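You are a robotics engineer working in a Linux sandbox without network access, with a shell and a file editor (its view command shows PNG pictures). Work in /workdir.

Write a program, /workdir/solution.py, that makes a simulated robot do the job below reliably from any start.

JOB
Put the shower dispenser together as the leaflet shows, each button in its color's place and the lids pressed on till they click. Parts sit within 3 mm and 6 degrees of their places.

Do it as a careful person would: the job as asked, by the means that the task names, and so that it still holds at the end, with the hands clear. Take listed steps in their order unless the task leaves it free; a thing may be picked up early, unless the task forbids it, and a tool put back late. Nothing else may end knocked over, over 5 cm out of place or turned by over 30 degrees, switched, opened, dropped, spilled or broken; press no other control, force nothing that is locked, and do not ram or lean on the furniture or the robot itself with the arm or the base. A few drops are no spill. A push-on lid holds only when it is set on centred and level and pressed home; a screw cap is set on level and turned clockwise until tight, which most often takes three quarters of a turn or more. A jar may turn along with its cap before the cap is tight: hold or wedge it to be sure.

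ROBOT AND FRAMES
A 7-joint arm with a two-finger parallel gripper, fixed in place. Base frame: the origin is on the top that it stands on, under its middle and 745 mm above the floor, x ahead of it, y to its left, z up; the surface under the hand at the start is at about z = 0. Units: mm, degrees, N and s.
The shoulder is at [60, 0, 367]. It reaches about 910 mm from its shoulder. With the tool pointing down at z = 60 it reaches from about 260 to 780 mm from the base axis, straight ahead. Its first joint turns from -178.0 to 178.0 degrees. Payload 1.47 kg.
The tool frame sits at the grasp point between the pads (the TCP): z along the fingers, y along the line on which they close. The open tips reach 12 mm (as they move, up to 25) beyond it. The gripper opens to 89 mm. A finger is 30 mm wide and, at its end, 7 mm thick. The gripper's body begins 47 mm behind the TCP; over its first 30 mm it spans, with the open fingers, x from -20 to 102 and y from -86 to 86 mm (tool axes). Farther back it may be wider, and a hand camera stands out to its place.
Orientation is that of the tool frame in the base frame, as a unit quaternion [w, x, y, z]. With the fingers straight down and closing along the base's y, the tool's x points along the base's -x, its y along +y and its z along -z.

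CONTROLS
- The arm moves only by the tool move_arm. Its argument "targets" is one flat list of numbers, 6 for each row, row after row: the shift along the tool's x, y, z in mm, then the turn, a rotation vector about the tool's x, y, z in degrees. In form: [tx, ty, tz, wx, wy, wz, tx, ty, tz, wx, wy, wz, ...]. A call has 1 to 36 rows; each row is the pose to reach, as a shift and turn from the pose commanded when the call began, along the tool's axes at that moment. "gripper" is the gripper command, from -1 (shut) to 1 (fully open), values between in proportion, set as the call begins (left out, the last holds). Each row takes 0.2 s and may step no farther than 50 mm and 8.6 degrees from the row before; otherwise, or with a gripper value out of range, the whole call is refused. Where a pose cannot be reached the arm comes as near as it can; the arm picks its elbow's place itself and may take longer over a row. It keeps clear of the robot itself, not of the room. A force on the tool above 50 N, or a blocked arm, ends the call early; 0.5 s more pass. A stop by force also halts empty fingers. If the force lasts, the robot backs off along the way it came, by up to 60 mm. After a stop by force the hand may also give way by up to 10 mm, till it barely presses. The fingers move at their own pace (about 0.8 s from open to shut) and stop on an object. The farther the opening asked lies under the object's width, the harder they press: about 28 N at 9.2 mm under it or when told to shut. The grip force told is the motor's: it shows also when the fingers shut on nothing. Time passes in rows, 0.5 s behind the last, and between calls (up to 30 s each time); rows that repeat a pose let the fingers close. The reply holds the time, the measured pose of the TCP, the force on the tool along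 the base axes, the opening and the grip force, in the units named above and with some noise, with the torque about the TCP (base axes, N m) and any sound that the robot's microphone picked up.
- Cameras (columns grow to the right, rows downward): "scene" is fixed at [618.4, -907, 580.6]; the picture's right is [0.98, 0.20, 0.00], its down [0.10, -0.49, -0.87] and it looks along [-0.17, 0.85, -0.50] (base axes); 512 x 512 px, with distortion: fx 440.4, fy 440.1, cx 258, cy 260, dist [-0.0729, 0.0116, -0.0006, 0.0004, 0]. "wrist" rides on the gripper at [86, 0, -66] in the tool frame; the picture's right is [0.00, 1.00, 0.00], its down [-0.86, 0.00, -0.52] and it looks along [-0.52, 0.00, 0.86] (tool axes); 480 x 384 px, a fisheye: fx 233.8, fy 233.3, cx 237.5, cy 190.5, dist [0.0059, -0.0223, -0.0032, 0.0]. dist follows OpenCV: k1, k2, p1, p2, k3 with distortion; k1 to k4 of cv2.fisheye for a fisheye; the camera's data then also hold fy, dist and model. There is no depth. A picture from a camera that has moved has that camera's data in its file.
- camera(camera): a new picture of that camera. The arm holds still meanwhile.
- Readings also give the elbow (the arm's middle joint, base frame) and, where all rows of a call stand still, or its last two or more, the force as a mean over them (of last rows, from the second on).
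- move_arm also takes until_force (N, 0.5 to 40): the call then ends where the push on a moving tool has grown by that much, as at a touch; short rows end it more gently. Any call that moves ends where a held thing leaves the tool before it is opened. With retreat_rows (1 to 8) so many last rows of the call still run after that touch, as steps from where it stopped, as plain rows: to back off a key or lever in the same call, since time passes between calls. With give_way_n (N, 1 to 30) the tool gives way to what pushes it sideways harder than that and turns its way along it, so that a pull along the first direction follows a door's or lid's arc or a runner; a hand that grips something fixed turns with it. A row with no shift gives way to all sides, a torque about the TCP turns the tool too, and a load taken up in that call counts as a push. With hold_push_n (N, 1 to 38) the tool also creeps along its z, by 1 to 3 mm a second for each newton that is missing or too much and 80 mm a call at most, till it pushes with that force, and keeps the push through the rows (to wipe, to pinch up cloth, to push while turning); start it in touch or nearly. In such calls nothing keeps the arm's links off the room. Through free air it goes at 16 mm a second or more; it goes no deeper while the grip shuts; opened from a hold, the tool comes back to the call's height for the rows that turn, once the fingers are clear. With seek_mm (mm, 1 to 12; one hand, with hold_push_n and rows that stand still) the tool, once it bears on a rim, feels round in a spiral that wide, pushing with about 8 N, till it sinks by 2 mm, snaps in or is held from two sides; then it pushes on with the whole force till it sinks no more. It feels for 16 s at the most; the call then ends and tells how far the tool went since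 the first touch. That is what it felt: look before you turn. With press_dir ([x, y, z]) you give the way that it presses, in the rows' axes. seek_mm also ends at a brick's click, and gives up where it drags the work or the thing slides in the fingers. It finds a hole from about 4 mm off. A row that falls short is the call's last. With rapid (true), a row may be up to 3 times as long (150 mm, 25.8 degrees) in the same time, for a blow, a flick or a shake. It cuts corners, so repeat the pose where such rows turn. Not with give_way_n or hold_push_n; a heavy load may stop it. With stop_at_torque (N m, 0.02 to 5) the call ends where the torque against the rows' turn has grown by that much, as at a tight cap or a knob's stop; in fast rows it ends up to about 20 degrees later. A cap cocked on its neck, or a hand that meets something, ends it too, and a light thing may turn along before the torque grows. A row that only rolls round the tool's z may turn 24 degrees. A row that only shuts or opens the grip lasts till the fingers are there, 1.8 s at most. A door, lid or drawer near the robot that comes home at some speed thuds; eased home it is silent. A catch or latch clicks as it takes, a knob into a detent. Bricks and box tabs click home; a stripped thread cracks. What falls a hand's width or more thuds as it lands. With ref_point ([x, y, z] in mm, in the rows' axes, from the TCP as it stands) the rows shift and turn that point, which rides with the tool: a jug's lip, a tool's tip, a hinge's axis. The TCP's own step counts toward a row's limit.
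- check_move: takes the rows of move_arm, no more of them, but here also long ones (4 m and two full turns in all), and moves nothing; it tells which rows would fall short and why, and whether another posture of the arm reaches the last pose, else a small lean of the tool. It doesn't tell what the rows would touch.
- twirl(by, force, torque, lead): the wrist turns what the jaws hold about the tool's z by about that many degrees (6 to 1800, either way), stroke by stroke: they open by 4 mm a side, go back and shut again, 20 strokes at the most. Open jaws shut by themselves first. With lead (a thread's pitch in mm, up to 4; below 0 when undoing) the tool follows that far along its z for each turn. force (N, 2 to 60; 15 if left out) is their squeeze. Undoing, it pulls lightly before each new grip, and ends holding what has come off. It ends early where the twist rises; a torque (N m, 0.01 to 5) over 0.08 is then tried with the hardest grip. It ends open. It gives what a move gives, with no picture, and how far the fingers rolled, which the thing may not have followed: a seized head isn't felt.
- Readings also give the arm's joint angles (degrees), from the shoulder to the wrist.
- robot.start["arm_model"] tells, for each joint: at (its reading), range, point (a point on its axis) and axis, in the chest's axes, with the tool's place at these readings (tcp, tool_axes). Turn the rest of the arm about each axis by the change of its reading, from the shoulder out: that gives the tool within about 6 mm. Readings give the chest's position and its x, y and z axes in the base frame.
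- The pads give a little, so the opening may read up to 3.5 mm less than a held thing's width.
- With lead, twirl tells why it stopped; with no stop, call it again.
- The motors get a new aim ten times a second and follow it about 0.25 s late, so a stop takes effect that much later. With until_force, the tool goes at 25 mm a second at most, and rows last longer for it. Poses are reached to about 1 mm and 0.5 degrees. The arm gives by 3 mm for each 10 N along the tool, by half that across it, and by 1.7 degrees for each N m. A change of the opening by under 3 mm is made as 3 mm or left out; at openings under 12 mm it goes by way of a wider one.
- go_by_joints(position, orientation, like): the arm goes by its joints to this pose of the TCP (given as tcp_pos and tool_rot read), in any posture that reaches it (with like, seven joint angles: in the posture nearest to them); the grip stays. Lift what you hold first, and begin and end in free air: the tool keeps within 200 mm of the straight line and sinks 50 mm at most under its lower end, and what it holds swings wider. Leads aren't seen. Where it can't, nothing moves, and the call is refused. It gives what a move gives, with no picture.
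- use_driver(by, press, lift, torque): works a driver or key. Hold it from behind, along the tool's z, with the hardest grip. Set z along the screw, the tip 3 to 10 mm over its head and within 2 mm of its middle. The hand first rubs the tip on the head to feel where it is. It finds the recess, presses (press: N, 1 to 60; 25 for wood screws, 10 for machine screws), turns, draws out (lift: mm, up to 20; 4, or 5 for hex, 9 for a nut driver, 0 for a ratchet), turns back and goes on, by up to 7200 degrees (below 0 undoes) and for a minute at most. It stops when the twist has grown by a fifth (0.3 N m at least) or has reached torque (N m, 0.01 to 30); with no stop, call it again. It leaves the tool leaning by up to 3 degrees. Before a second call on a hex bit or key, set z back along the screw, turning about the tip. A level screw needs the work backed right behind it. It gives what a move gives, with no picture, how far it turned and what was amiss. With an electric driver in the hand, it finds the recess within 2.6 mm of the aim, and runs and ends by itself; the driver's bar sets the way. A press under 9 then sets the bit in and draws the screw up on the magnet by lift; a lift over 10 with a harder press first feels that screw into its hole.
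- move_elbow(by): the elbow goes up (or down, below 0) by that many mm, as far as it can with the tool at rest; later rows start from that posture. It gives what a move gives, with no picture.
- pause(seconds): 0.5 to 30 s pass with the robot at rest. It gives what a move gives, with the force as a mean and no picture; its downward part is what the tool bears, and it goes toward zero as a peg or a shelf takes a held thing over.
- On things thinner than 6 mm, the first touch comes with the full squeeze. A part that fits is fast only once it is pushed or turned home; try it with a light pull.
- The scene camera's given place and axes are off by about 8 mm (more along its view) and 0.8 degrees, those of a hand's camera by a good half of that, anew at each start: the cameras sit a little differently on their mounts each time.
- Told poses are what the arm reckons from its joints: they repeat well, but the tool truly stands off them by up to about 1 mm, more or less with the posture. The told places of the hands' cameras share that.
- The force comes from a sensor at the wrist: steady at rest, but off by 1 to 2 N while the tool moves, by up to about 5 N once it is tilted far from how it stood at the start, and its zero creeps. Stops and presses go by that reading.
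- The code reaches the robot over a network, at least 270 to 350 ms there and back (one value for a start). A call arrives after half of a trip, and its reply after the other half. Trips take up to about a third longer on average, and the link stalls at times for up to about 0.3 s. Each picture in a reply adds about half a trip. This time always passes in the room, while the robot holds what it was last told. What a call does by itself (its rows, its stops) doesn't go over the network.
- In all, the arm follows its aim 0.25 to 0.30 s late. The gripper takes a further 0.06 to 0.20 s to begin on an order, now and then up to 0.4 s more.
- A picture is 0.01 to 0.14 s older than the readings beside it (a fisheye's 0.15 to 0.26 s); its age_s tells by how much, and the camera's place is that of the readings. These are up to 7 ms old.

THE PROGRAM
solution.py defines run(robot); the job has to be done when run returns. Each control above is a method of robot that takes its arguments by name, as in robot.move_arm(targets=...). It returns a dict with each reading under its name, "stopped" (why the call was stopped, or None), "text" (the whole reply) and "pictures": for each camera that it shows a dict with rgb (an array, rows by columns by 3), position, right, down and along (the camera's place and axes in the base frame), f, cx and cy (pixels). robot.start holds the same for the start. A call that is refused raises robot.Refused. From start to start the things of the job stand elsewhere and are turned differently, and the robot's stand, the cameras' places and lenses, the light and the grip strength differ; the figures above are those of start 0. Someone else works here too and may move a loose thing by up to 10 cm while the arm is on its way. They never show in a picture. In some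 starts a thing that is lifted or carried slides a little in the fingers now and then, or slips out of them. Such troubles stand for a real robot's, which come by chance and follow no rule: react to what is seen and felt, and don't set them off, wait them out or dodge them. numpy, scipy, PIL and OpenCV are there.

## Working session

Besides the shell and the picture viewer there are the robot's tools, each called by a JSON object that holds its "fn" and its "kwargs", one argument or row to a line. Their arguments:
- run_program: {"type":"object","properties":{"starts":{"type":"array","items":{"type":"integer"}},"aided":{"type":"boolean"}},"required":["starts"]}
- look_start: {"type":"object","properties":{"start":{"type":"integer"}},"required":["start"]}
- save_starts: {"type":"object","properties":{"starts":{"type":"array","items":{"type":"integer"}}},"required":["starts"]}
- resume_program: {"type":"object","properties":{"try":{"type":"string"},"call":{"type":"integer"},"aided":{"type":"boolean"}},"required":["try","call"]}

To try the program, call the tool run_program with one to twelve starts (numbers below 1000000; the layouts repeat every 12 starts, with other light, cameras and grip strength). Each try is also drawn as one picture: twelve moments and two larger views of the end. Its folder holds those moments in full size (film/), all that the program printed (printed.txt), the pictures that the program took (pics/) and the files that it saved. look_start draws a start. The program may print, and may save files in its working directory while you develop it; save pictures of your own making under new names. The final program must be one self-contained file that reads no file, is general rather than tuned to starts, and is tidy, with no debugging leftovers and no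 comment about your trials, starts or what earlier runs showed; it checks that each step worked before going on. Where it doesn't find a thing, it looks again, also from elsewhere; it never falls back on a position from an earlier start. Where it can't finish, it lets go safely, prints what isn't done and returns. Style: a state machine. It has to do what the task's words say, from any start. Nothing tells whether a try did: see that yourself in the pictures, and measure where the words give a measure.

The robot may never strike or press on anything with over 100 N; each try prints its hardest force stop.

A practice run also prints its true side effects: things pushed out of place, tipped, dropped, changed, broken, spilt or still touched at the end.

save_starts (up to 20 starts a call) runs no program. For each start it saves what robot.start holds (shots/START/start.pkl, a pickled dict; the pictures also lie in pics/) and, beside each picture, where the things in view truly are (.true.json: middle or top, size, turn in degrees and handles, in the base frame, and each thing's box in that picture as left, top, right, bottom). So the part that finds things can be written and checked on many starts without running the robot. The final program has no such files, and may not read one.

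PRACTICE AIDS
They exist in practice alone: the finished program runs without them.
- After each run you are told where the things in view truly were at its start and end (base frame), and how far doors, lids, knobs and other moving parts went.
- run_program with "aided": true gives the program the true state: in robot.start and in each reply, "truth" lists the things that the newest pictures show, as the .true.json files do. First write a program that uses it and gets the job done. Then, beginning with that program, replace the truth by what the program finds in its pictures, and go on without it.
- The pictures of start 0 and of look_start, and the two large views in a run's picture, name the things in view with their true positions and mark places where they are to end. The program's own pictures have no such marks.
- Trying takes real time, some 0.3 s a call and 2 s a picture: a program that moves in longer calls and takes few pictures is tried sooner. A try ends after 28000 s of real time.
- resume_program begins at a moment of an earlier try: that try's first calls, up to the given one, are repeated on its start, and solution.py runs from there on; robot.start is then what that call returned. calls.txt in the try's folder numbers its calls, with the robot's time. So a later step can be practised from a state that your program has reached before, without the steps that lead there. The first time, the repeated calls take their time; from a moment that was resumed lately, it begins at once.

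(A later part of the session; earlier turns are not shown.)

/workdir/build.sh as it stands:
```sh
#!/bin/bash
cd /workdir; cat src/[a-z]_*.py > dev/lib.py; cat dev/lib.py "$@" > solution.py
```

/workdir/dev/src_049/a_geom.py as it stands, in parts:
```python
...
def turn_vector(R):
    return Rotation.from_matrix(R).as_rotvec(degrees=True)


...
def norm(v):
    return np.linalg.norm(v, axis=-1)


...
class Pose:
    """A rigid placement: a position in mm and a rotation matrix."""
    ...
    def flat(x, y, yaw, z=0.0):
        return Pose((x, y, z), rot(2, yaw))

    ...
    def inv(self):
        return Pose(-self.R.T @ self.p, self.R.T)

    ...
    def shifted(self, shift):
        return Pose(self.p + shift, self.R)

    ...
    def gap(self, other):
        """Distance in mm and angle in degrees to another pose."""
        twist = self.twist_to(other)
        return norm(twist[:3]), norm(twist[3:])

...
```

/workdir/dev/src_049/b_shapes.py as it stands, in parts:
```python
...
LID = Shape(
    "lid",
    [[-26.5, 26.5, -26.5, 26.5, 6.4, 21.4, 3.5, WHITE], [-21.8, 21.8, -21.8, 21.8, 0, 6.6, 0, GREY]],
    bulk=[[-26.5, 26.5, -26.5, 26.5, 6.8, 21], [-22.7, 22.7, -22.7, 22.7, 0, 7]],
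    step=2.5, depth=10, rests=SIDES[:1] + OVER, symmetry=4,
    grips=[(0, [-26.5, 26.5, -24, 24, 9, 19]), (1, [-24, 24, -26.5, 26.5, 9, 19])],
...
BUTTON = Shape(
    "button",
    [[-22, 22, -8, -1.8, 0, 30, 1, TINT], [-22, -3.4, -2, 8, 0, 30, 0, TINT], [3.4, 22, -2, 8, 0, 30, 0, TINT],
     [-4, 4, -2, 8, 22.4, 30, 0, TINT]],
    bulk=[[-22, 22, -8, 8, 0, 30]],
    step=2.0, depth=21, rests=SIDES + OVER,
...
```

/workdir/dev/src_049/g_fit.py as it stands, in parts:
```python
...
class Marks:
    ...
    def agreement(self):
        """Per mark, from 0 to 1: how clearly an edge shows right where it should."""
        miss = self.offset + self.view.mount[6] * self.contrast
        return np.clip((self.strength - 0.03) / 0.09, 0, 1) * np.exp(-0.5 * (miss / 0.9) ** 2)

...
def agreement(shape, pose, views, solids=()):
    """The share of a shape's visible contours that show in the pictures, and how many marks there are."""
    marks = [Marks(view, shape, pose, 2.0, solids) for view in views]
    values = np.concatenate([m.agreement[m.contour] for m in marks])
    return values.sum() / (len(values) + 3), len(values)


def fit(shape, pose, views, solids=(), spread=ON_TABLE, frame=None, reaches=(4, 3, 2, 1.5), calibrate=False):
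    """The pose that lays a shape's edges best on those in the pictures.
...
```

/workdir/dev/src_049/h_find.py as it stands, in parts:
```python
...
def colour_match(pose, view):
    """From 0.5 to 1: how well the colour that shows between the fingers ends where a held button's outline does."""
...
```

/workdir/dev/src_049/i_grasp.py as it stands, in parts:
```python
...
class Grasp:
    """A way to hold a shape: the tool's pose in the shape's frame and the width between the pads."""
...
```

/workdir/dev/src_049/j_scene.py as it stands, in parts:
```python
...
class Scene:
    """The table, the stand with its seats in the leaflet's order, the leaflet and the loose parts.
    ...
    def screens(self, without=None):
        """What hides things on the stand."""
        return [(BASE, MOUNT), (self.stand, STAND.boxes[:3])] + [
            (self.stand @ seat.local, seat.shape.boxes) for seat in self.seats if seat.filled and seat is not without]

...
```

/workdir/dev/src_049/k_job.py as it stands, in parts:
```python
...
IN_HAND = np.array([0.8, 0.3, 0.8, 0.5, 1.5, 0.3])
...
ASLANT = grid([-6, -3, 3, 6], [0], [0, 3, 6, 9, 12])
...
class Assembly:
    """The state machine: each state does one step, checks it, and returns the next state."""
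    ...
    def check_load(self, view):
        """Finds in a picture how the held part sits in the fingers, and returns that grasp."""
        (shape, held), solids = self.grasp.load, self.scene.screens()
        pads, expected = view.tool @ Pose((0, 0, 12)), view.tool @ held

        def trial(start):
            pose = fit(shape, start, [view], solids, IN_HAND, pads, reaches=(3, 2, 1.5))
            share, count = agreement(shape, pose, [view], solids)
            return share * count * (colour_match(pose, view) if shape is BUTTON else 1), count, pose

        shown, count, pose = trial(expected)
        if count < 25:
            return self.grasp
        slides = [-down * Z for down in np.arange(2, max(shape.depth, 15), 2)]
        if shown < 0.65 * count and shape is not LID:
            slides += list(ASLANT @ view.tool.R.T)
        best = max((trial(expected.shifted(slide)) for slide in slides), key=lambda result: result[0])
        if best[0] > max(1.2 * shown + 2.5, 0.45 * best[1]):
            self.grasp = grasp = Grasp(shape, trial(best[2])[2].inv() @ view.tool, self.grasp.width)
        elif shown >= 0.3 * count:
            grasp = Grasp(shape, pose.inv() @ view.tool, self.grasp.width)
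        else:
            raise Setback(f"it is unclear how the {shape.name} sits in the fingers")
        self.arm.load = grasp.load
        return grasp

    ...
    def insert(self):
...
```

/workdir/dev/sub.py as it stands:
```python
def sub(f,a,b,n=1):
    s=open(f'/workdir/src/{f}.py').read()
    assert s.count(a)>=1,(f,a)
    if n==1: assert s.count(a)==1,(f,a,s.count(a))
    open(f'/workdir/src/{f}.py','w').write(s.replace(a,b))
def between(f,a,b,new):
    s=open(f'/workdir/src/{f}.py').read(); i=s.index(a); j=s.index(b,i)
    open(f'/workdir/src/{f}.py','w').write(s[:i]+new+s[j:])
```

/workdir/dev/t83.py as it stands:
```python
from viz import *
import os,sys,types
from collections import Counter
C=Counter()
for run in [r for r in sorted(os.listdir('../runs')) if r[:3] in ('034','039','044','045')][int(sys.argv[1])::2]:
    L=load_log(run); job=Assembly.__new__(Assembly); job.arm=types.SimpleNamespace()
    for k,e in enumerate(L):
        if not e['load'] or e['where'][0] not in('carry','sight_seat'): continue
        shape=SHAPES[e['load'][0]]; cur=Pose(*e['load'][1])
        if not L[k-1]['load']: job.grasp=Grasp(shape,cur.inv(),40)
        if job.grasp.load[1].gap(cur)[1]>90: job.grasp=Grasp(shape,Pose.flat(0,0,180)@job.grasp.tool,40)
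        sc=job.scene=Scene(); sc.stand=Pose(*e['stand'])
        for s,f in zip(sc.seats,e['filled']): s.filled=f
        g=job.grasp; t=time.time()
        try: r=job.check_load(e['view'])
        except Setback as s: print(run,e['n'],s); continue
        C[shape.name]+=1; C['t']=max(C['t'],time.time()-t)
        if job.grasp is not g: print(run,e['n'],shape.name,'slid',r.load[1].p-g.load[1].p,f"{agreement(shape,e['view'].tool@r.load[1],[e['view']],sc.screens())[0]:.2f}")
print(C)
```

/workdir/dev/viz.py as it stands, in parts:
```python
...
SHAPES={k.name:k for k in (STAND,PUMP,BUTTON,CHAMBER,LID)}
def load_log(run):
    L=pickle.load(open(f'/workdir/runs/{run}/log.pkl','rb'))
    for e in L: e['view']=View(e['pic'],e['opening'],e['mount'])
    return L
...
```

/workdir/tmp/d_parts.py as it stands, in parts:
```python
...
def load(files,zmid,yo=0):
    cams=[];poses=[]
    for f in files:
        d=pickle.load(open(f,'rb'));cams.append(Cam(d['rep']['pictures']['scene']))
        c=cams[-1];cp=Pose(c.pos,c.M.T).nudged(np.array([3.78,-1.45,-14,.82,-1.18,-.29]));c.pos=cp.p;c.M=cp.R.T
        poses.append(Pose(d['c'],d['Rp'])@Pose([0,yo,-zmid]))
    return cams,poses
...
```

```bash
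cd /workdir/dev && export OMP_NUM_THREADS=1 && cat t81.py t82.py viz.py; cat > t91.py <<'E'
from viz import *
L=load_log('049_start79')
job=Assembly.__new__(Assembly)
for k,e in enumerate(L):
    if e['n'] not in (259,261,264): continue
    v=e['view']; sc=Scene(); sc.stand=Pose(*e['stand'])
    for s,f in zip(sc.seats,e['filled']): s.filled=f
    if e['n']==259: held=Pose(*e['load'][1])
    solids=sc.screens(); pads=v.tool@Pose((0,0,12)); exp=v.tool@held
    print(e['n'],held.p,turn_vector(held.R), v.tool.R.T@Z)
    out=[]
    for sl in [np.zeros(3)]+[-d*Z for d in np.arange(2,21,2)]+list(ASLANT@v.tool.R.T):
        pose=fit(BUTTON,exp.shifted(sl),[v],solids,IN_HAND,pads,reaches=(3,2,1.5))
        sh,c=agreement(BUTTON,pose,[v],solids); cm=colour_match(pose,v)
        h=v.tool.inv()@pose
        out.append((sh*c*cm,f"{v.tool.R.T@sl} -> {h.p-held.p} rot {turn_vector(h.R@held.R.T)} {sh:.2f}/{c} cm {cm:.2f}"))
    print('  ',round(out[0][0],1),out[0][1])
    for s,t in sorted(out,reverse=True)[:7]: print('     ',round(s,1),t)
E
python3 t91.py
```

```text
from viz import *
import os,re,sys
def fills(view, pose):
    rays = view.tool.to_world(grid(np.linspace(-110, 40, 100), [-7, 7], [65]))
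    inside, near = (sight_blocked(pose.to_local(rays), pose.to_local(view.eye), BUTTON.bulk, grow) for grow in (0, 4))
    vivid = view.sample(view.vivid, rays)
    return vivid[inside].sum()/(inside.sum()+1) - vivid[near & ~inside].sum()/((near & ~inside).sum()+1)
out=[]
runs=[r for r in sorted(os.listdir('../runs')) if r[:3] in ('034','039','044','045')][int(sys.argv[1])::2]
for run in runs:
    L=load_log(run)
    for k,e in enumerate(L):
        if not e['load'] or e['where'][0] not in('carry','sight_seat'): continue
        j=k
        while L[j-1]['load']: j-=1
        shape=SHAPES[e['load'][0]]
        v=e['view']; held=Pose(*L[j]['load'][1]); cur=Pose(*e['load'][1])
        if held.gap(cur)[1]>90: held=held@Pose.flat(0,0,180)
        sc=Scene(); sc.stand=Pose(*e['stand'])
        for s,f in zip(sc.seats,e['filled']): s.filled=f
        pads=v.tool@Pose((0,0,12)); solids=sc.screens()
        def trial(tag,start):
            p=fit(shape,start,[v],solids,IN_HAND,pads,reaches=(3,2,1.5)); s,c=agreement(shape,p,[v],solids)
            return (tag,s,c,np.clip(.5+fills(v,p),.5,1) if shape is BUTTON else 1,p.p,p.R)
        f=lambda r:r[1]*r[2]*r[3]
        R0=trial(0,v.tool@held)
        G=[trial(s,(v.tool@held).shifted(-s*Z)) for s in (2,4,6,8,10,12.5,15,17.5,20,22.5,25) if s<=max(15,shape.depth)]
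        W=[trial(tuple(s[[0,2]]),(v.tool@held).shifted(v.tool.R@s)) for s in grid([-6,-3,3,6],[0],[0,3,6,9,12])] if f(R0)<0.65*R0[2] else []
        Rf=[]
        for S in (G,G+W):
            b=max(S,key=f); Rf.append(trial(b[0],Pose(*b[4:])))
        out.append((run,k,e['n'],shape.name,R0,G,W,Rf))
pickle.dump(out,open(f'/workdir/tmp/t81_{sys.argv[1]}.pkl','wb'))
from viz import *
O=sum([pickle.load(open(f'/workdir/tmp/t81_{k}.pkl','rb')) for k in (0,1)],[])
f=lambda r:r[1]*r[2]*r[3]; g=lambda r:r[1]*r[2]
def old(R0,G,W,Rf):
    if R0[2]<25: return 'few',R0
    b=max([r for r in G if r[0]<=15],key=g)
    if g(b)>max(1.2*g(R0)+2.5,.45*b[2]): return 'slid',b
    return ('unclear' if g(R0)<.3*R0[2] else 'ok'),R0
def new(R0,G,W,Rf):
    if R0[2]<25: return 'few',R0
    b=Rf[1]
    if f(b)>max(1.2*f(R0)+2.5,.45*b[2]): return 'slid',b
    return ('unclear' if f(R0)<.3*R0[2] else 'ok'),R0
ims=[]
for name in ('pump','button','chamber','lid'):
    print(name,sum(o[3]==name for o in O),np.percentile([o[4][1]*o[4][3] for o in O if o[3]==name and o[4][2]>=25],[0,2,5,10,25,50]),'few',sum(o[3]==name and o[4][2]<25 for o in O))
for run,k,n,name,*R in O:
    a,b=old(*R),new(*R)
    d=norm(a[1][4]-b[1][4])
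    if a[0]!=b[0] or d>1:
        print(run,n,name,f'first {R[0][1]:.2f}/{R[0][2]}',*[f'| {x[0]} {x[1][0]} {x[1][1]:.2f}/{x[1][2]} c{x[1][3]:.2f}' for x in (a,b)], f'd {d:.1f}')
        if name!='button':
            v=load_log(run)[k]['view']
            ims+=[draw(v,SHAPES[name],Pose(*x[1][4:]),size=260,pad=60,text=f'{run[1:3]}_{run[-2:]} {n} {x[0]}') for x in (a,b)]
if ims: mont(ims,n=6)
import sys; sys.path.insert(0,'/workdir/dev')
from lib import *
import pickle, json, time, glob
np.set_printoptions(precision=2,suppress=True,linewidth=170)
def draw(view,shape,pose,solids=(),size=400,pad=20,text=None):
    m=Marks(view,shape,pose,2.0,solids); uv=view.project(pose.to_world(m.points))
    cs=view.project(pose.to_world(shape.corners)); cs=np.clip(cs,0,view.size)
    c=(cs.min(0)+cs.max(0))/2;k=size/(np.ptp(cs,axis=0).max()+pad);A=np.array([[k,0,size/2-k*c[0]],[0,k,size/2-k*c[1]]])
    im=cv2.warpAffine(view.rgb[:,:,::-1].copy(),A,(size,size),flags=cv2.INTER_CUBIC)
    for p,a in zip(uv*k+A[:,2],m.agreement): cv2.circle(im,(int(p[0]*16),int(p[1]*16)),18,(0,220,0) if a>.5 else (0,0,255),-1,cv2.LINE_AA,4)
    if text: cv2.putText(im,text,(4,16),0,0.5,(0,255,255),1,cv2.LINE_AA)
    return im
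def mont(ims,f='/workdir/tmp/a.png',n=4):
    ims=list(ims)
    while len(ims)%n: ims.append(ims[0]*0)
    cv2.imwrite(f,np.vstack([np.hstack(ims[i:i+n]) for i in range(0,len(ims),n)]))
KINDS={'dispenser stand':(STAND,0),'pump':(PUMP,14),'soap chamber':(CHAMBER,-5),'chamber lid':(LID,0)}
def truth_pose(t):
    shape,dy=KINDS.get(t['name'],(BUTTON,0))
    return shape,Pose.flat(*t['centre'][:2],t['yaw'])@Pose((0,dy,0))
def truth(s):
    out={}
    for f in sum([glob.glob(f'/workdir/shots/{k}/pics/*.true.json') for k in range(s%12,32,12)],[]):
        for t in json.load(open(f))['things']: out[(t['name'],*t['centre'])]=t
    return list(out.values())
SHAPES={k.name:k for k in (STAND,PUMP,BUTTON,CHAMBER,LID)}
def load_log(run):
    L=pickle.load(open(f'/workdir/runs/{run}/log.pkl','rb'))
    for e in L: e['view']=View(e['pic'],e['opening'],e['mount'])
    return L
def true_near(e,shape,p):
    c=[(truth_pose(t)[1],t) for t in e['truth'] or [] if truth_pose(t)[0] is shape and t['name']!='leaflet']
    return min(c,key=lambda x:norm(x[0].p-p)) if c else (None,None)
def scene_at(run,n):
    St=pickle.load(open(f'/workdir/runs/{run}/states.pkl','rb')); d=St[n]; sc=Scene(); t=sc.table
    sc.stand,sc.leaflet,t.frame,t.half=Pose(*d['stand']),Pose(*d['leaflet']),Pose(*d['frame']),d['half']
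    t.wood,t.open=(np.unpackbits(d[k])[:len(t.points)].astype(bool) for k in ('wood','open'))
    for s,v in zip(sc.seats,d['seats']): s.filled,s.clicked,s.hue=v
    for name,p,h,e,k in d['loose']:
        part=Part(SHAPES[name],Pose(*p),0.0 if k is None else SEAT_Z,None if k is None else sc.seats[k]); part.hue,part.examined=h,e; sc.loose.append(part)
    return sc
259 [ 8.95  0.   31.92] [ 110.41 -110.41  -29.57] [-0.5   0.   -0.87]
   34.0 [0. 0. 0.] -> [ 0.32 -0.06 -0.77] rot [ 0.16  0.02 -0.05] 0.83/41 cm 1.00
      39.0 [-6.  0.  9.] -> [-6.4  -0.02  8.75] rot [ 0.03 -0.43 -0.  ] 0.81/48 cm 1.00
      34.0 [0. 0. 0.] -> [ 0.32 -0.06 -0.77] rot [ 0.16  0.02 -0.05] 0.83/41 cm 1.00
      25.9 [-3.  0.  6.] -> [-3.29 -0.01  5.98] rot [ 0.02  0.06 -0.01] 0.62/42 cm 1.00
      24.7 [ 2.   -0.    3.46] -> [ 1.01 -0.03  2.66] rot [ 0.07 -0.68 -0.02] 0.57/43 cm 1.00
      24.5 [ 3. -0.  0.] -> [3.41 0.   0.4 ] rot [ 0.03  0.22 -0.01] 0.57/43 cm 1.00
      24.4 [ 1.   -0.    1.73] -> [1.45 0.   2.07] rot [ 0.03  0.2  -0.01] 0.57/43 cm 1.00
      20.2 [-6.  0.  6.] -> [-7.1  -0.07  5.16] rot [ 0.16 -0.8  -0.05] 0.46/44 cm 1.00
261 [ 8.95  0.   31.92] [ 110.41 -110.41  -29.57] [-0.5   0.01 -0.86]
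   1.4 [0. 0. 0.] -> [-0.18 -0.   -0.29] rot [ 0.01  0.13 -0.  ] 0.03/41 cm 1.00
      39.5 [-6. -0. 12.] -> [-6.44  0.03 12.28] rot [-0.05  0.28  0.01] 0.76/52 cm 1.00
      38.0 [ 3. -0. -0.] -> [1.77 0.06 0.48] rot [-0.06 -1.08  0.01] 0.88/43 cm 1.00
      37.7 [ 1.   -0.01  1.73] -> [1.02 0.07 1.39] rot [-0.1  -0.56  0.02] 0.88/43 cm 1.00
      25.4 [ 6. -0. -0.] -> [7.   0.03 0.73] rot [-0.12  0.14  0.03] 0.52/49 cm 1.00
      23.5 [ 6. -0.  3.] -> [5.15 0.02 2.44] rot [-0.11 -0.42  0.04] 0.50/47 cm 1.00
      21.4 [-3. -0. 12.] -> [-4.76  0.08 11.16] rot [-0.13 -1.52  0.04] 0.45/48 cm 1.00
      21.4 [ 3. -0.  3.] -> [3.73 0.05 3.54] rot [-0.12  0.41  0.04] 0.48/45 cm 1.00
264 [ 8.95  0.   31.92] [ 110.41 -110.41  -29.57] [-0.51 -0.01 -0.86]
   3.2 [0. 0. 0.] -> [-0.22 -0.01 -0.24] rot [ 0.03 -0.05 -0.01] 0.08/41 cm 1.00
      39.5 [-6.  0. 12.] -> [-6.38  0.03 12.33] rot [-0.06  0.37  0.01] 0.76/52 cm 1.00
      38.4 [3. 0. 0.] -> [ 1.85 -0.    0.46] rot [ 0.01 -1.1  -0.01] 0.89/43 cm 1.00
      37.7 [1.01 0.01 1.73] -> [1.04 0.03 1.33] rot [-0.06 -0.87  0.01] 0.88/43 cm 1.00
      28.9 [6. 0. 0.] -> [ 5.27 -0.04 -0.74] rot [-0.01 -0.52 -0.  ] 0.61/47 cm 1.00
      26.4 [3. 0. 6.] -> [1.78 0.12 5.43] rot [-0.15 -0.65  0.04] 0.59/45 cm 1.00
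      25.7 [6. 0. 3.] -> [5.22 0.03 2.47] rot [-0.1  -0.46  0.03] 0.55/47 cm 1.00
      24.9 [2.02 0.02 3.45] -> [2.9  0.11 4.27] rot [-0.11  0.81  0.03] 0.55/45 cm 1.00
```

```bash
cd /workdir/dev && export OMP_NUM_THREADS=1 && cat > t92.py <<'E'
from viz import *
import os,sys
out=[]
for run in [r for r in sorted(os.listdir('../runs')) if r[:3] in ('034','039','044','045','046','049')][int(sys.argv[1])::2]:
    L=load_log(run)
    for k,e in enumerate(L):
        if not e['load'] or e['where'][0] not in('carry','sight_seat'): continue
        j=k
        while L[j-1]['load']: j-=1
        shape=SHAPES[e['load'][0]]
        v=e['view']; held=Pose(*L[j]['load'][1]); cur=Pose(*e['load'][1])
        if held.gap(cur)[1]>90: held=held@Pose.flat(0,0,180)
        sc=Scene(); sc.stand=Pose(*e['stand'])
        for s,f in zip(sc.seats,e['filled']): s.filled=f
        pads=v.tool@Pose((0,0,12)); solids=sc.screens(); exp=v.tool@held
        def trial(start):
            p=fit(shape,start,[v],solids,IN_HAND,pads,reaches=(3,2,1.5)); s,c=agreement(shape,p,[v],solids)
            return (v.tool.R.T@(p.p-exp.p),s,c,colour_match(p,v) if shape is BUTTON else 1,p.p,p.R)
        R0=trial(exp)
        G=[trial(exp.shifted(-s*Z)) for s in np.arange(2,max(shape.depth,15),2)]
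        W=[trial(exp.shifted(s)) for s in ASLANT@v.tool.R.T] if R0[1]*R0[3]<0.65 and shape is not LID else []
        out.append((run,k,e['n'],shape.name,R0,G+W))
pickle.dump(out,open(f'/workdir/tmp/t92_{sys.argv[1]}.pkl','wb'))
E
time (python3 t92.py 0 & python3 t92.py 1; wait)
cat > t93.py <<'E'
from viz import *
O=sum([pickle.load(open(f'/workdir/tmp/t92_{k}.pkl','rb')) for k in (0,1)],[])
f=lambda r:r[1]*r[2]*r[3]
def rule(key):
    def go(R0,G):
        if R0[2]<25: return 'few',R0
        b=max(G,key=key)
        if f(b)>max(1.2*f(R0)+2.5,.45*b[2]): return 'slid',b
        return ('unclear' if f(R0)<.3*R0[2] else 'ok'),R0
    return go
rules=[rule(f),rule(lambda r:f(r)*r[1]),rule(lambda r:f(r)*(1-norm(r[0])/80)),rule(lambda r:r[1]*r[3])]
print(len(O))
for run,k,n,name,R0,G in sorted(O,key=lambda o:o[:2]):
    res=[r(R0,G) for r in rules]
    if any(x[0] not in('ok','few') for x in res):
        d=[norm(x[1][0]-res[0][1][0]) for x in res]
        alt=max([g for g in G if norm(g[0]-res[0][1][0])>3],key=f)
        print(run,n,name,f'{R0[1]:.2f}/{R0[2]}',*[f'| {x[0]} {x[1][0][[0,2]].round(1)} {x[1][1]:.2f}/{x[1][2]} c{x[1][3]:.1f}' if i==0 or dd>1 or x[0]!=res[0][0] else '| =' for i,(x,dd) in enumerate(zip(res,d))],f' alt {alt[0][[0,2]].round(0)} {f(alt)/f(res[0][1]):.2f}')
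E
python3 t93.py
```

```text
1310
034_start44 48 pump 0.42/124 | slid [0.  7.7] 0.73/123 c1.0 | = | = | =  alt [-1. 12.] 0.77
034_start44 50 pump 0.46/124 | slid [0.2 8.1] 0.65/122 c1.0 | = | = | =  alt [-0. 13.] 0.99
034_start44 53 pump 0.44/124 | slid [0.4 8. ] 0.61/123 c1.0 | = | = | =  alt [-1. 12.] 0.96
034_start44 270 button 0.62/45 | slid [-2.4  3.5] 0.85/47 c1.0 | = | = | =  alt [-5.  6.] 0.84
034_start44 273 button 0.54/45 | slid [-3.1  4.3] 0.79/47 c1.0 | slid [-2.5  3.5] 0.80/46 c1.0 | slid [-2.3  3.3] 0.80/46 c1.0 | slid [-2.5  3.5] 0.80/46 c1.0  alt [-6.  2.] 0.94
034_start44 387 chamber 0.57/117 | slid [-1.2  7. ] 0.83/117 c1.0 | = | = | =  alt [-3. 12.] 0.79
034_start44 390 chamber 0.49/117 | slid [-1.2  6.9] 0.81/117 c1.0 | = | = | =  alt [-3. 16.] 0.80
034_start45 380 chamber 0.40/117 | slid [-0.1  4.7] 0.62/119 c1.0 | = | = | =  alt [-2. 14.] 0.62
034_start45 383 chamber 0.36/117 | slid [-0.1  4.7] 0.61/119 c1.0 | = | = | =  alt [-3. 10.] 0.65
034_start45 517 lid 0.06/63 | slid [0.3 4.5] 0.59/48 c1.0 | = | = | =  alt [0. 8.] 0.46
034_start45 520 lid 0.08/63 | slid [0.2 5. ] 0.74/48 c1.0 | = | = | =  alt [ 0. 12.] 0.13
034_start45 589 lid 0.05/64 | slid [-0.   5.7] 0.70/46 c1.0 | = | slid [1.  4.8] 0.70/46 c1.0 | =  alt [ 1. 14.] 0.51
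034_start49 346 chamber 0.41/100 | slid [ 1.  23.8] 0.73/119 c1.0 | = | = | =  alt [ 1. 16.] 0.67
034_start49 348 chamber 0.36/100 | slid [ 0.9 23.8] 0.75/119 c1.0 | = | = | =  alt [ 2. 20.] 0.70
034_start49 351 chamber 0.39/100 | slid [ 0.9 23.7] 0.72/119 c1.0 | = | = | =  alt [ 2. 20.] 0.71
034_start49 438 chamber 0.57/56 | slid [-11.8  23.7] 0.78/56 c1.0 | = | ok [1.6 0.9] 0.57/56 c1.0 | =  alt [-5. 13.] 0.77
034_start49 571 lid 0.38/46 | slid [0.3 2.2] 0.64/46 c1.0 | = | = | =  alt [1. 8.] 0.59
034_start49 574 lid 0.35/46 | slid [0.6 2.1] 0.65/46 c1.0 | = | = | =  alt [1. 8.] 0.80
039_start51 168 pump 0.43/114 | slid [-1.3  4.7] 0.66/110 c1.0 | = | = | =  alt [-2.  9.] 0.75
039_start51 400 chamber 0.55/118 | slid [0.  4.6] 0.75/118 c1.0 | = | = | =  alt [-4.  6.] 0.86
039_start51 403 chamber 0.60/118 | slid [0.  4.7] 0.83/118 c1.0 | = | = | =  alt [-3. 12.] 0.67
039_start51 584 lid 0.24/46 | slid [0.8 2.5] 0.80/46 c1.0 | = | = | =  alt [-1.  6.] 0.45
039_start51 587 lid 0.27/46 | slid [0.4 2.4] 0.72/46 c1.0 | = | = | =  alt [-0. 12.] 0.41
039_start52 329 button 0.09/41 | slid [0.5 9.4] 0.94/49 c1.0 | = | slid [1.2 8.1] 0.92/49 c1.0 | =  alt [3. 6.] 0.58
039_start52 332 button 0.56/41 | slid [0.5 9.3] 0.92/50 c1.0 | = | = | =  alt [3. 6.] 0.59
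044_start58 387 chamber 0.62/115 | slid [-2.3  1.4] 0.70/129 c1.0 | = | = | =  alt [-4.  5.] 0.80
044_start60 174 pump 0.49/122 | slid [-0.6  3.2] 0.85/124 c1.0 | = | = | =  alt [0. 6.] 0.75
044_start60 177 pump 0.49/122 | slid [-0.6  3.2] 0.84/124 c1.0 | = | = | =  alt [1. 7.] 0.71
044_start60 217 button 0.02/42 | slid [-0.6  5.3] 0.91/48 c1.0 | = | = | =  alt [2. 3.] 0.94
044_start60 220 button 0.16/43 | slid [-0.5  5.2] 0.82/48 c1.0 | = | = | =  alt [2. 3.] 0.74
044_start60 504 lid 0.05/63 | slid [0.5 4.5] 0.86/46 c1.0 | = | = | =  alt [ 1. 13.] 0.43
044_start61 323 button 0.28/65 | slid [-0.4  6.2] 0.86/70 c1.0 | = | = | =  alt [2. 3.] 0.83
044_start61 326 button 0.26/65 | slid [-0.4  6. ] 0.84/70 c1.0 | = | = | =  alt [2. 3.] 0.87
044_start61 461 chamber 0.32/95 | slid [11.9 16.4] 0.47/109 c1.0 | = | = | =  alt [15. 21.] 0.86
044_start61 470 chamber 0.23/97 | unclear [ 0.5 -0. ] 0.23/97 c1.0 | = | = | =  alt [7. 6.] 1.68
044_start61 473 chamber 0.26/95 | slid [17.3 20.5] 0.48/115 c1.0 | = | = | =  alt [11. 15.] 0.60
045_start65 370 button 0.46/41 | slid [-6.5  7.4] 0.88/46 c1.0 | slid [-5.7  6.6] 0.92/44 c1.0 | slid [-5.7  6.6] 0.92/44 c1.0 | slid [-5.7  6.6] 0.92/44 c1.0  alt [-4.  4.] 0.62
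045_start65 373 button 0.46/41 | slid [-6.3  7.4] 0.89/46 c1.0 | slid [-5.5  6.7] 0.92/44 c1.0 | slid [-5.5  6.7] 0.92/44 c1.0 | slid [-5.5  6.7] 0.92/44 c1.0  alt [ 6. -2.] 0.58
045_start65 380 button 0.47/41 | slid [-6.4  7.4] 0.89/46 c1.0 | = | = | =  alt [-4.  5.] 0.76
045_start65 392 button 0.46/41 | slid [-6.4  7.4] 0.90/46 c1.0 | = | = | =  alt [-4.  5.] 0.76
045_start65 404 button 0.01/41 | slid [-5.4 11.2] 0.84/50 c1.0 | slid [-3.8  9.5] 0.88/47 c1.0 | slid [-3.8  9.5] 0.88/47 c1.0 | slid [-3.8  9.5] 0.88/47 c1.0  alt [6. 2.] 0.63
045_start65 416 button 0.00/41 | slid [-5.6 11.3] 0.88/50 c1.0 | = | = | =  alt [-2.  7.] 0.46
045_start65 428 button 0.01/41 | slid [-5.5 11.3] 0.86/50 c1.0 | = | = | =  alt [-2.  7.] 0.46
045_start65 440 button 0.01/41 | slid [-5.6 11.3] 0.87/50 c1.0 | = | = | =  alt [ 5. 11.] 0.48
045_start65 452 button 0.02/41 | slid [-5.6 11.3] 0.86/50 c1.0 | = | = | =  alt [-2.  7.] 0.46
046_start71 50 pump 0.55/120 | slid [-1.6  3.5] 0.87/122 c1.0 | = | = | =  alt [-1.  8.] 0.65
046_start71 53 pump 0.52/121 | slid [-0.8  3.1] 0.83/122 c1.0 | = | = | =  alt [-0.  8.] 0.63
046_start71 293 button 0.73/44 | slid [-1.1  3.1] 0.89/46 c1.0 | = | = | =  alt [-4. 15.] 0.62
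049_start76 258 button 0.03/42 | slid [-0.2  6.9] 0.93/47 c1.0 | = | = | =  alt [3. 3.] 0.50
049_start76 261 button 0.07/42 | slid [-0.3  6.9] 0.91/46 c1.0 | = | = | =  alt [2. 3.] 0.57
049_start76 301 button 0.06/42 | slid [0.  3.3] 0.93/44 c1.0 | = | = | =  alt [-4.  9.] 0.56
049_start76 304 button 0.02/42 | slid [0.1 3.3] 0.93/44 c1.0 | = | = | =  alt [2. 0.] 0.64
049_start76 307 button 0.11/42 | slid [-0.   3.4] 0.92/44 c1.0 | = | = | =  alt [ 2. -0.] 0.64
049_start76 396 chamber 0.57/99 | slid [0.4 4.2] 0.90/117 c1.0 | = | = | =  alt [ 3. 19.] 0.66
049_start76 399 chamber 0.64/116 | slid [0.5 4.2] 0.89/117 c1.0 | = | = | =  alt [ 3. 14.] 0.62
049_start76 445 chamber 0.68/121 | slid [-0.4  4.7] 0.75/136 c1.0 | = | = | =  alt [-0. 14.] 0.83
049_start79 137 pump 0.48/114 | slid [1.9 5.1] 0.67/117 c1.0 | = | = | =  alt [2. 1.] 0.87
049_start79 140 pump 0.49/114 | slid [2.7 3.9] 0.72/117 c1.0 | = | = | =  alt [4. 9.] 0.86
049_start79 261 button 0.03/41 | slid [-6.4 12.3] 0.76/52 c1.0 | slid [1.8 0.5] 0.88/43 c1.0 | slid [1.8 0.5] 0.88/43 c1.0 | slid [1.8 0.5] 0.88/43 c1.0  alt [2. 0.] 0.96
049_start79 264 button 0.08/41 | slid [-6.4 12.3] 0.76/52 c1.0 | slid [1.9 0.5] 0.89/43 c1.0 | slid [1.9 0.5] 0.89/43 c1.0 | slid [1.9 0.5] 0.89/43 c1.0  alt [2. 0.] 0.97
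049_start79 491 chamber 0.56/118 | slid [4.  9.1] 0.82/118 c1.0 | = | = | =  alt [ 3. 12.] 0.97
049_start79 494 chamber 0.56/116 | slid [3.8 9.2] 0.84/118 c1.0 | = | = | =  alt [1. 1.] 0.66
049_start80 203 button 0.47/47 | slid [-1.9  3.7] 0.78/50 c1.0 | = | = | slid [-6.7  5.7] 0.85/41 c1.0  alt [-7.  6.] 0.89
real	1m37.141s
user	3m7.159s
sys	0m3.084s
```

```bash
cd /workdir && export OMP_NUM_THREADS=1 && python3 - <<'E'
import sys; sys.path.insert(0,'dev')
from sub import *
sub('k_job','''            return share * count * (colour_match(pose, view) if shape is BUTTON else 1), count, pose

        shown, count, pose = trial(expected)
''','''            return share * (colour_match(pose, view) if shape is BUTTON else 1), count, pose

        shown, count, pose = trial(expected)
''')
sub('k_job','''        if shown < 0.65 * count and shape is not LID:''','''        if shown < 0.65 and shape is not LID:''')
sub('k_job','''        best = max((trial(expected.shifted(slide)) for slide in slides), key=lambda result: result[0])
        if best[0] > max(1.2 * shown + 2.5, 0.45 * best[1]):
            self.grasp = grasp = Grasp(shape, trial(best[2])[2].inv() @ view.tool, self.grasp.width)
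        elif shown >= 0.3 * count:
''','''        trials = [trial(expected.shifted(slide)) for slide in slides]
        best, marks, slid = max(trials, key=lambda result: result[0] ** 2 * result[1])
        if best > 0.45 and best * marks > 1.2 * shown * count + 2.5:
            self.grasp = grasp = Grasp(shape, trial(slid)[2].inv() @ view.tool, self.grasp.width)
        elif shown >= 0.3:
''')
E
./build.sh && cd dev && sed -i "s/('034','039','044','045')/('034','039','044','045','046','049')/" t83.py && time (python3 t83.py 0 > ../tmp/o0.txt & python3 t83.py 1 > ../tmp/o1.txt; wait); sort ../tmp/o0.txt ../tmp/o1.txt
```

```text
034_start44 270 button slid [-2.33  0.13  3.4 ] 0.84
034_start44 387 chamber slid [-1.21  0.2   7.02] 0.84
034_start44 48 pump slid [-0.82  0.37  8.35] 0.84
034_start45 380 chamber slid [-0.12  0.24  4.8 ] 0.62
034_start45 517 lid slid [0.31 0.13 4.68] 0.65
034_start45 589 lid slid [ 0.06 -0.01  5.64] 0.73
034_start49 346 chamber slid [ 1.04  0.32 23.84] 0.73
034_start49 438 chamber slid [-11.91  -0.62  23.81] 0.83
034_start49 571 lid slid [0.23 0.03 2.16] 0.67
039_start51 168 pump slid [-2.2   0.06  4.47] 0.75
039_start51 400 chamber slid [-0.01  0.    4.71] 0.75
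039_start51 584 lid slid [ 0.79 -0.03  2.48] 0.82
039_start52 329 button slid [0.51 0.03 9.4 ] 0.94
044_start58 387 chamber slid [-2.33 -0.39  1.41] 0.69
044_start60 174 pump slid [-0.96 -0.06  3.26] 0.88
044_start60 217 button slid [-0.02 -0.04  4.73] 0.92
044_start60 504 lid slid [ 0.42 -0.05  4.58] 0.86
044_start61 323 button slid [-0.24 -0.45  6.34] 0.88
044_start61 461 chamber slid [12.31 -0.87 15.47] 0.50
044_start61 470 chamber slid [10.47  0.17 12.92] 0.54
045_start65 370 button slid [-5.68 -0.23  6.62] 0.92
045_start65 404 button slid [ 1.16 -0.1   3.68] 0.92
046_start71 293 button slid [-1.09  0.3   3.1 ] 0.91
046_start71 50 pump slid [-1.65  0.24  3.38] 0.89
049_start76 258 button slid [-0.18  0.01  6.98] 0.93
049_start76 301 button slid [0.13 0.   3.12] 0.93
049_start76 396 chamber slid [ 0.37 -0.17  4.24] 0.90
049_start76 445 chamber slid [-0.02 -0.28  4.07] 0.75
049_start79 137 pump slid [1.95 0.33 4.75] 0.70
049_start79 261 button slid [1.48 0.12 0.76] 0.90
049_start79 491 chamber slid [ 4.   -0.4   9.04] 0.82
049_start80 203 button slid [-2.02  0.05  3.92] 0.79
Counter({'button': 189, 'pump': 165, 'lid': 157, 'chamber': 154, 't': 0.531404972076416})
Counter({'pump': 183, 'button': 164, 'chamber': 154, 'lid': 144, 't': 0.5363814830780029})
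real	1m40.803s
user	3m13.406s
sys	0m2.137s
```

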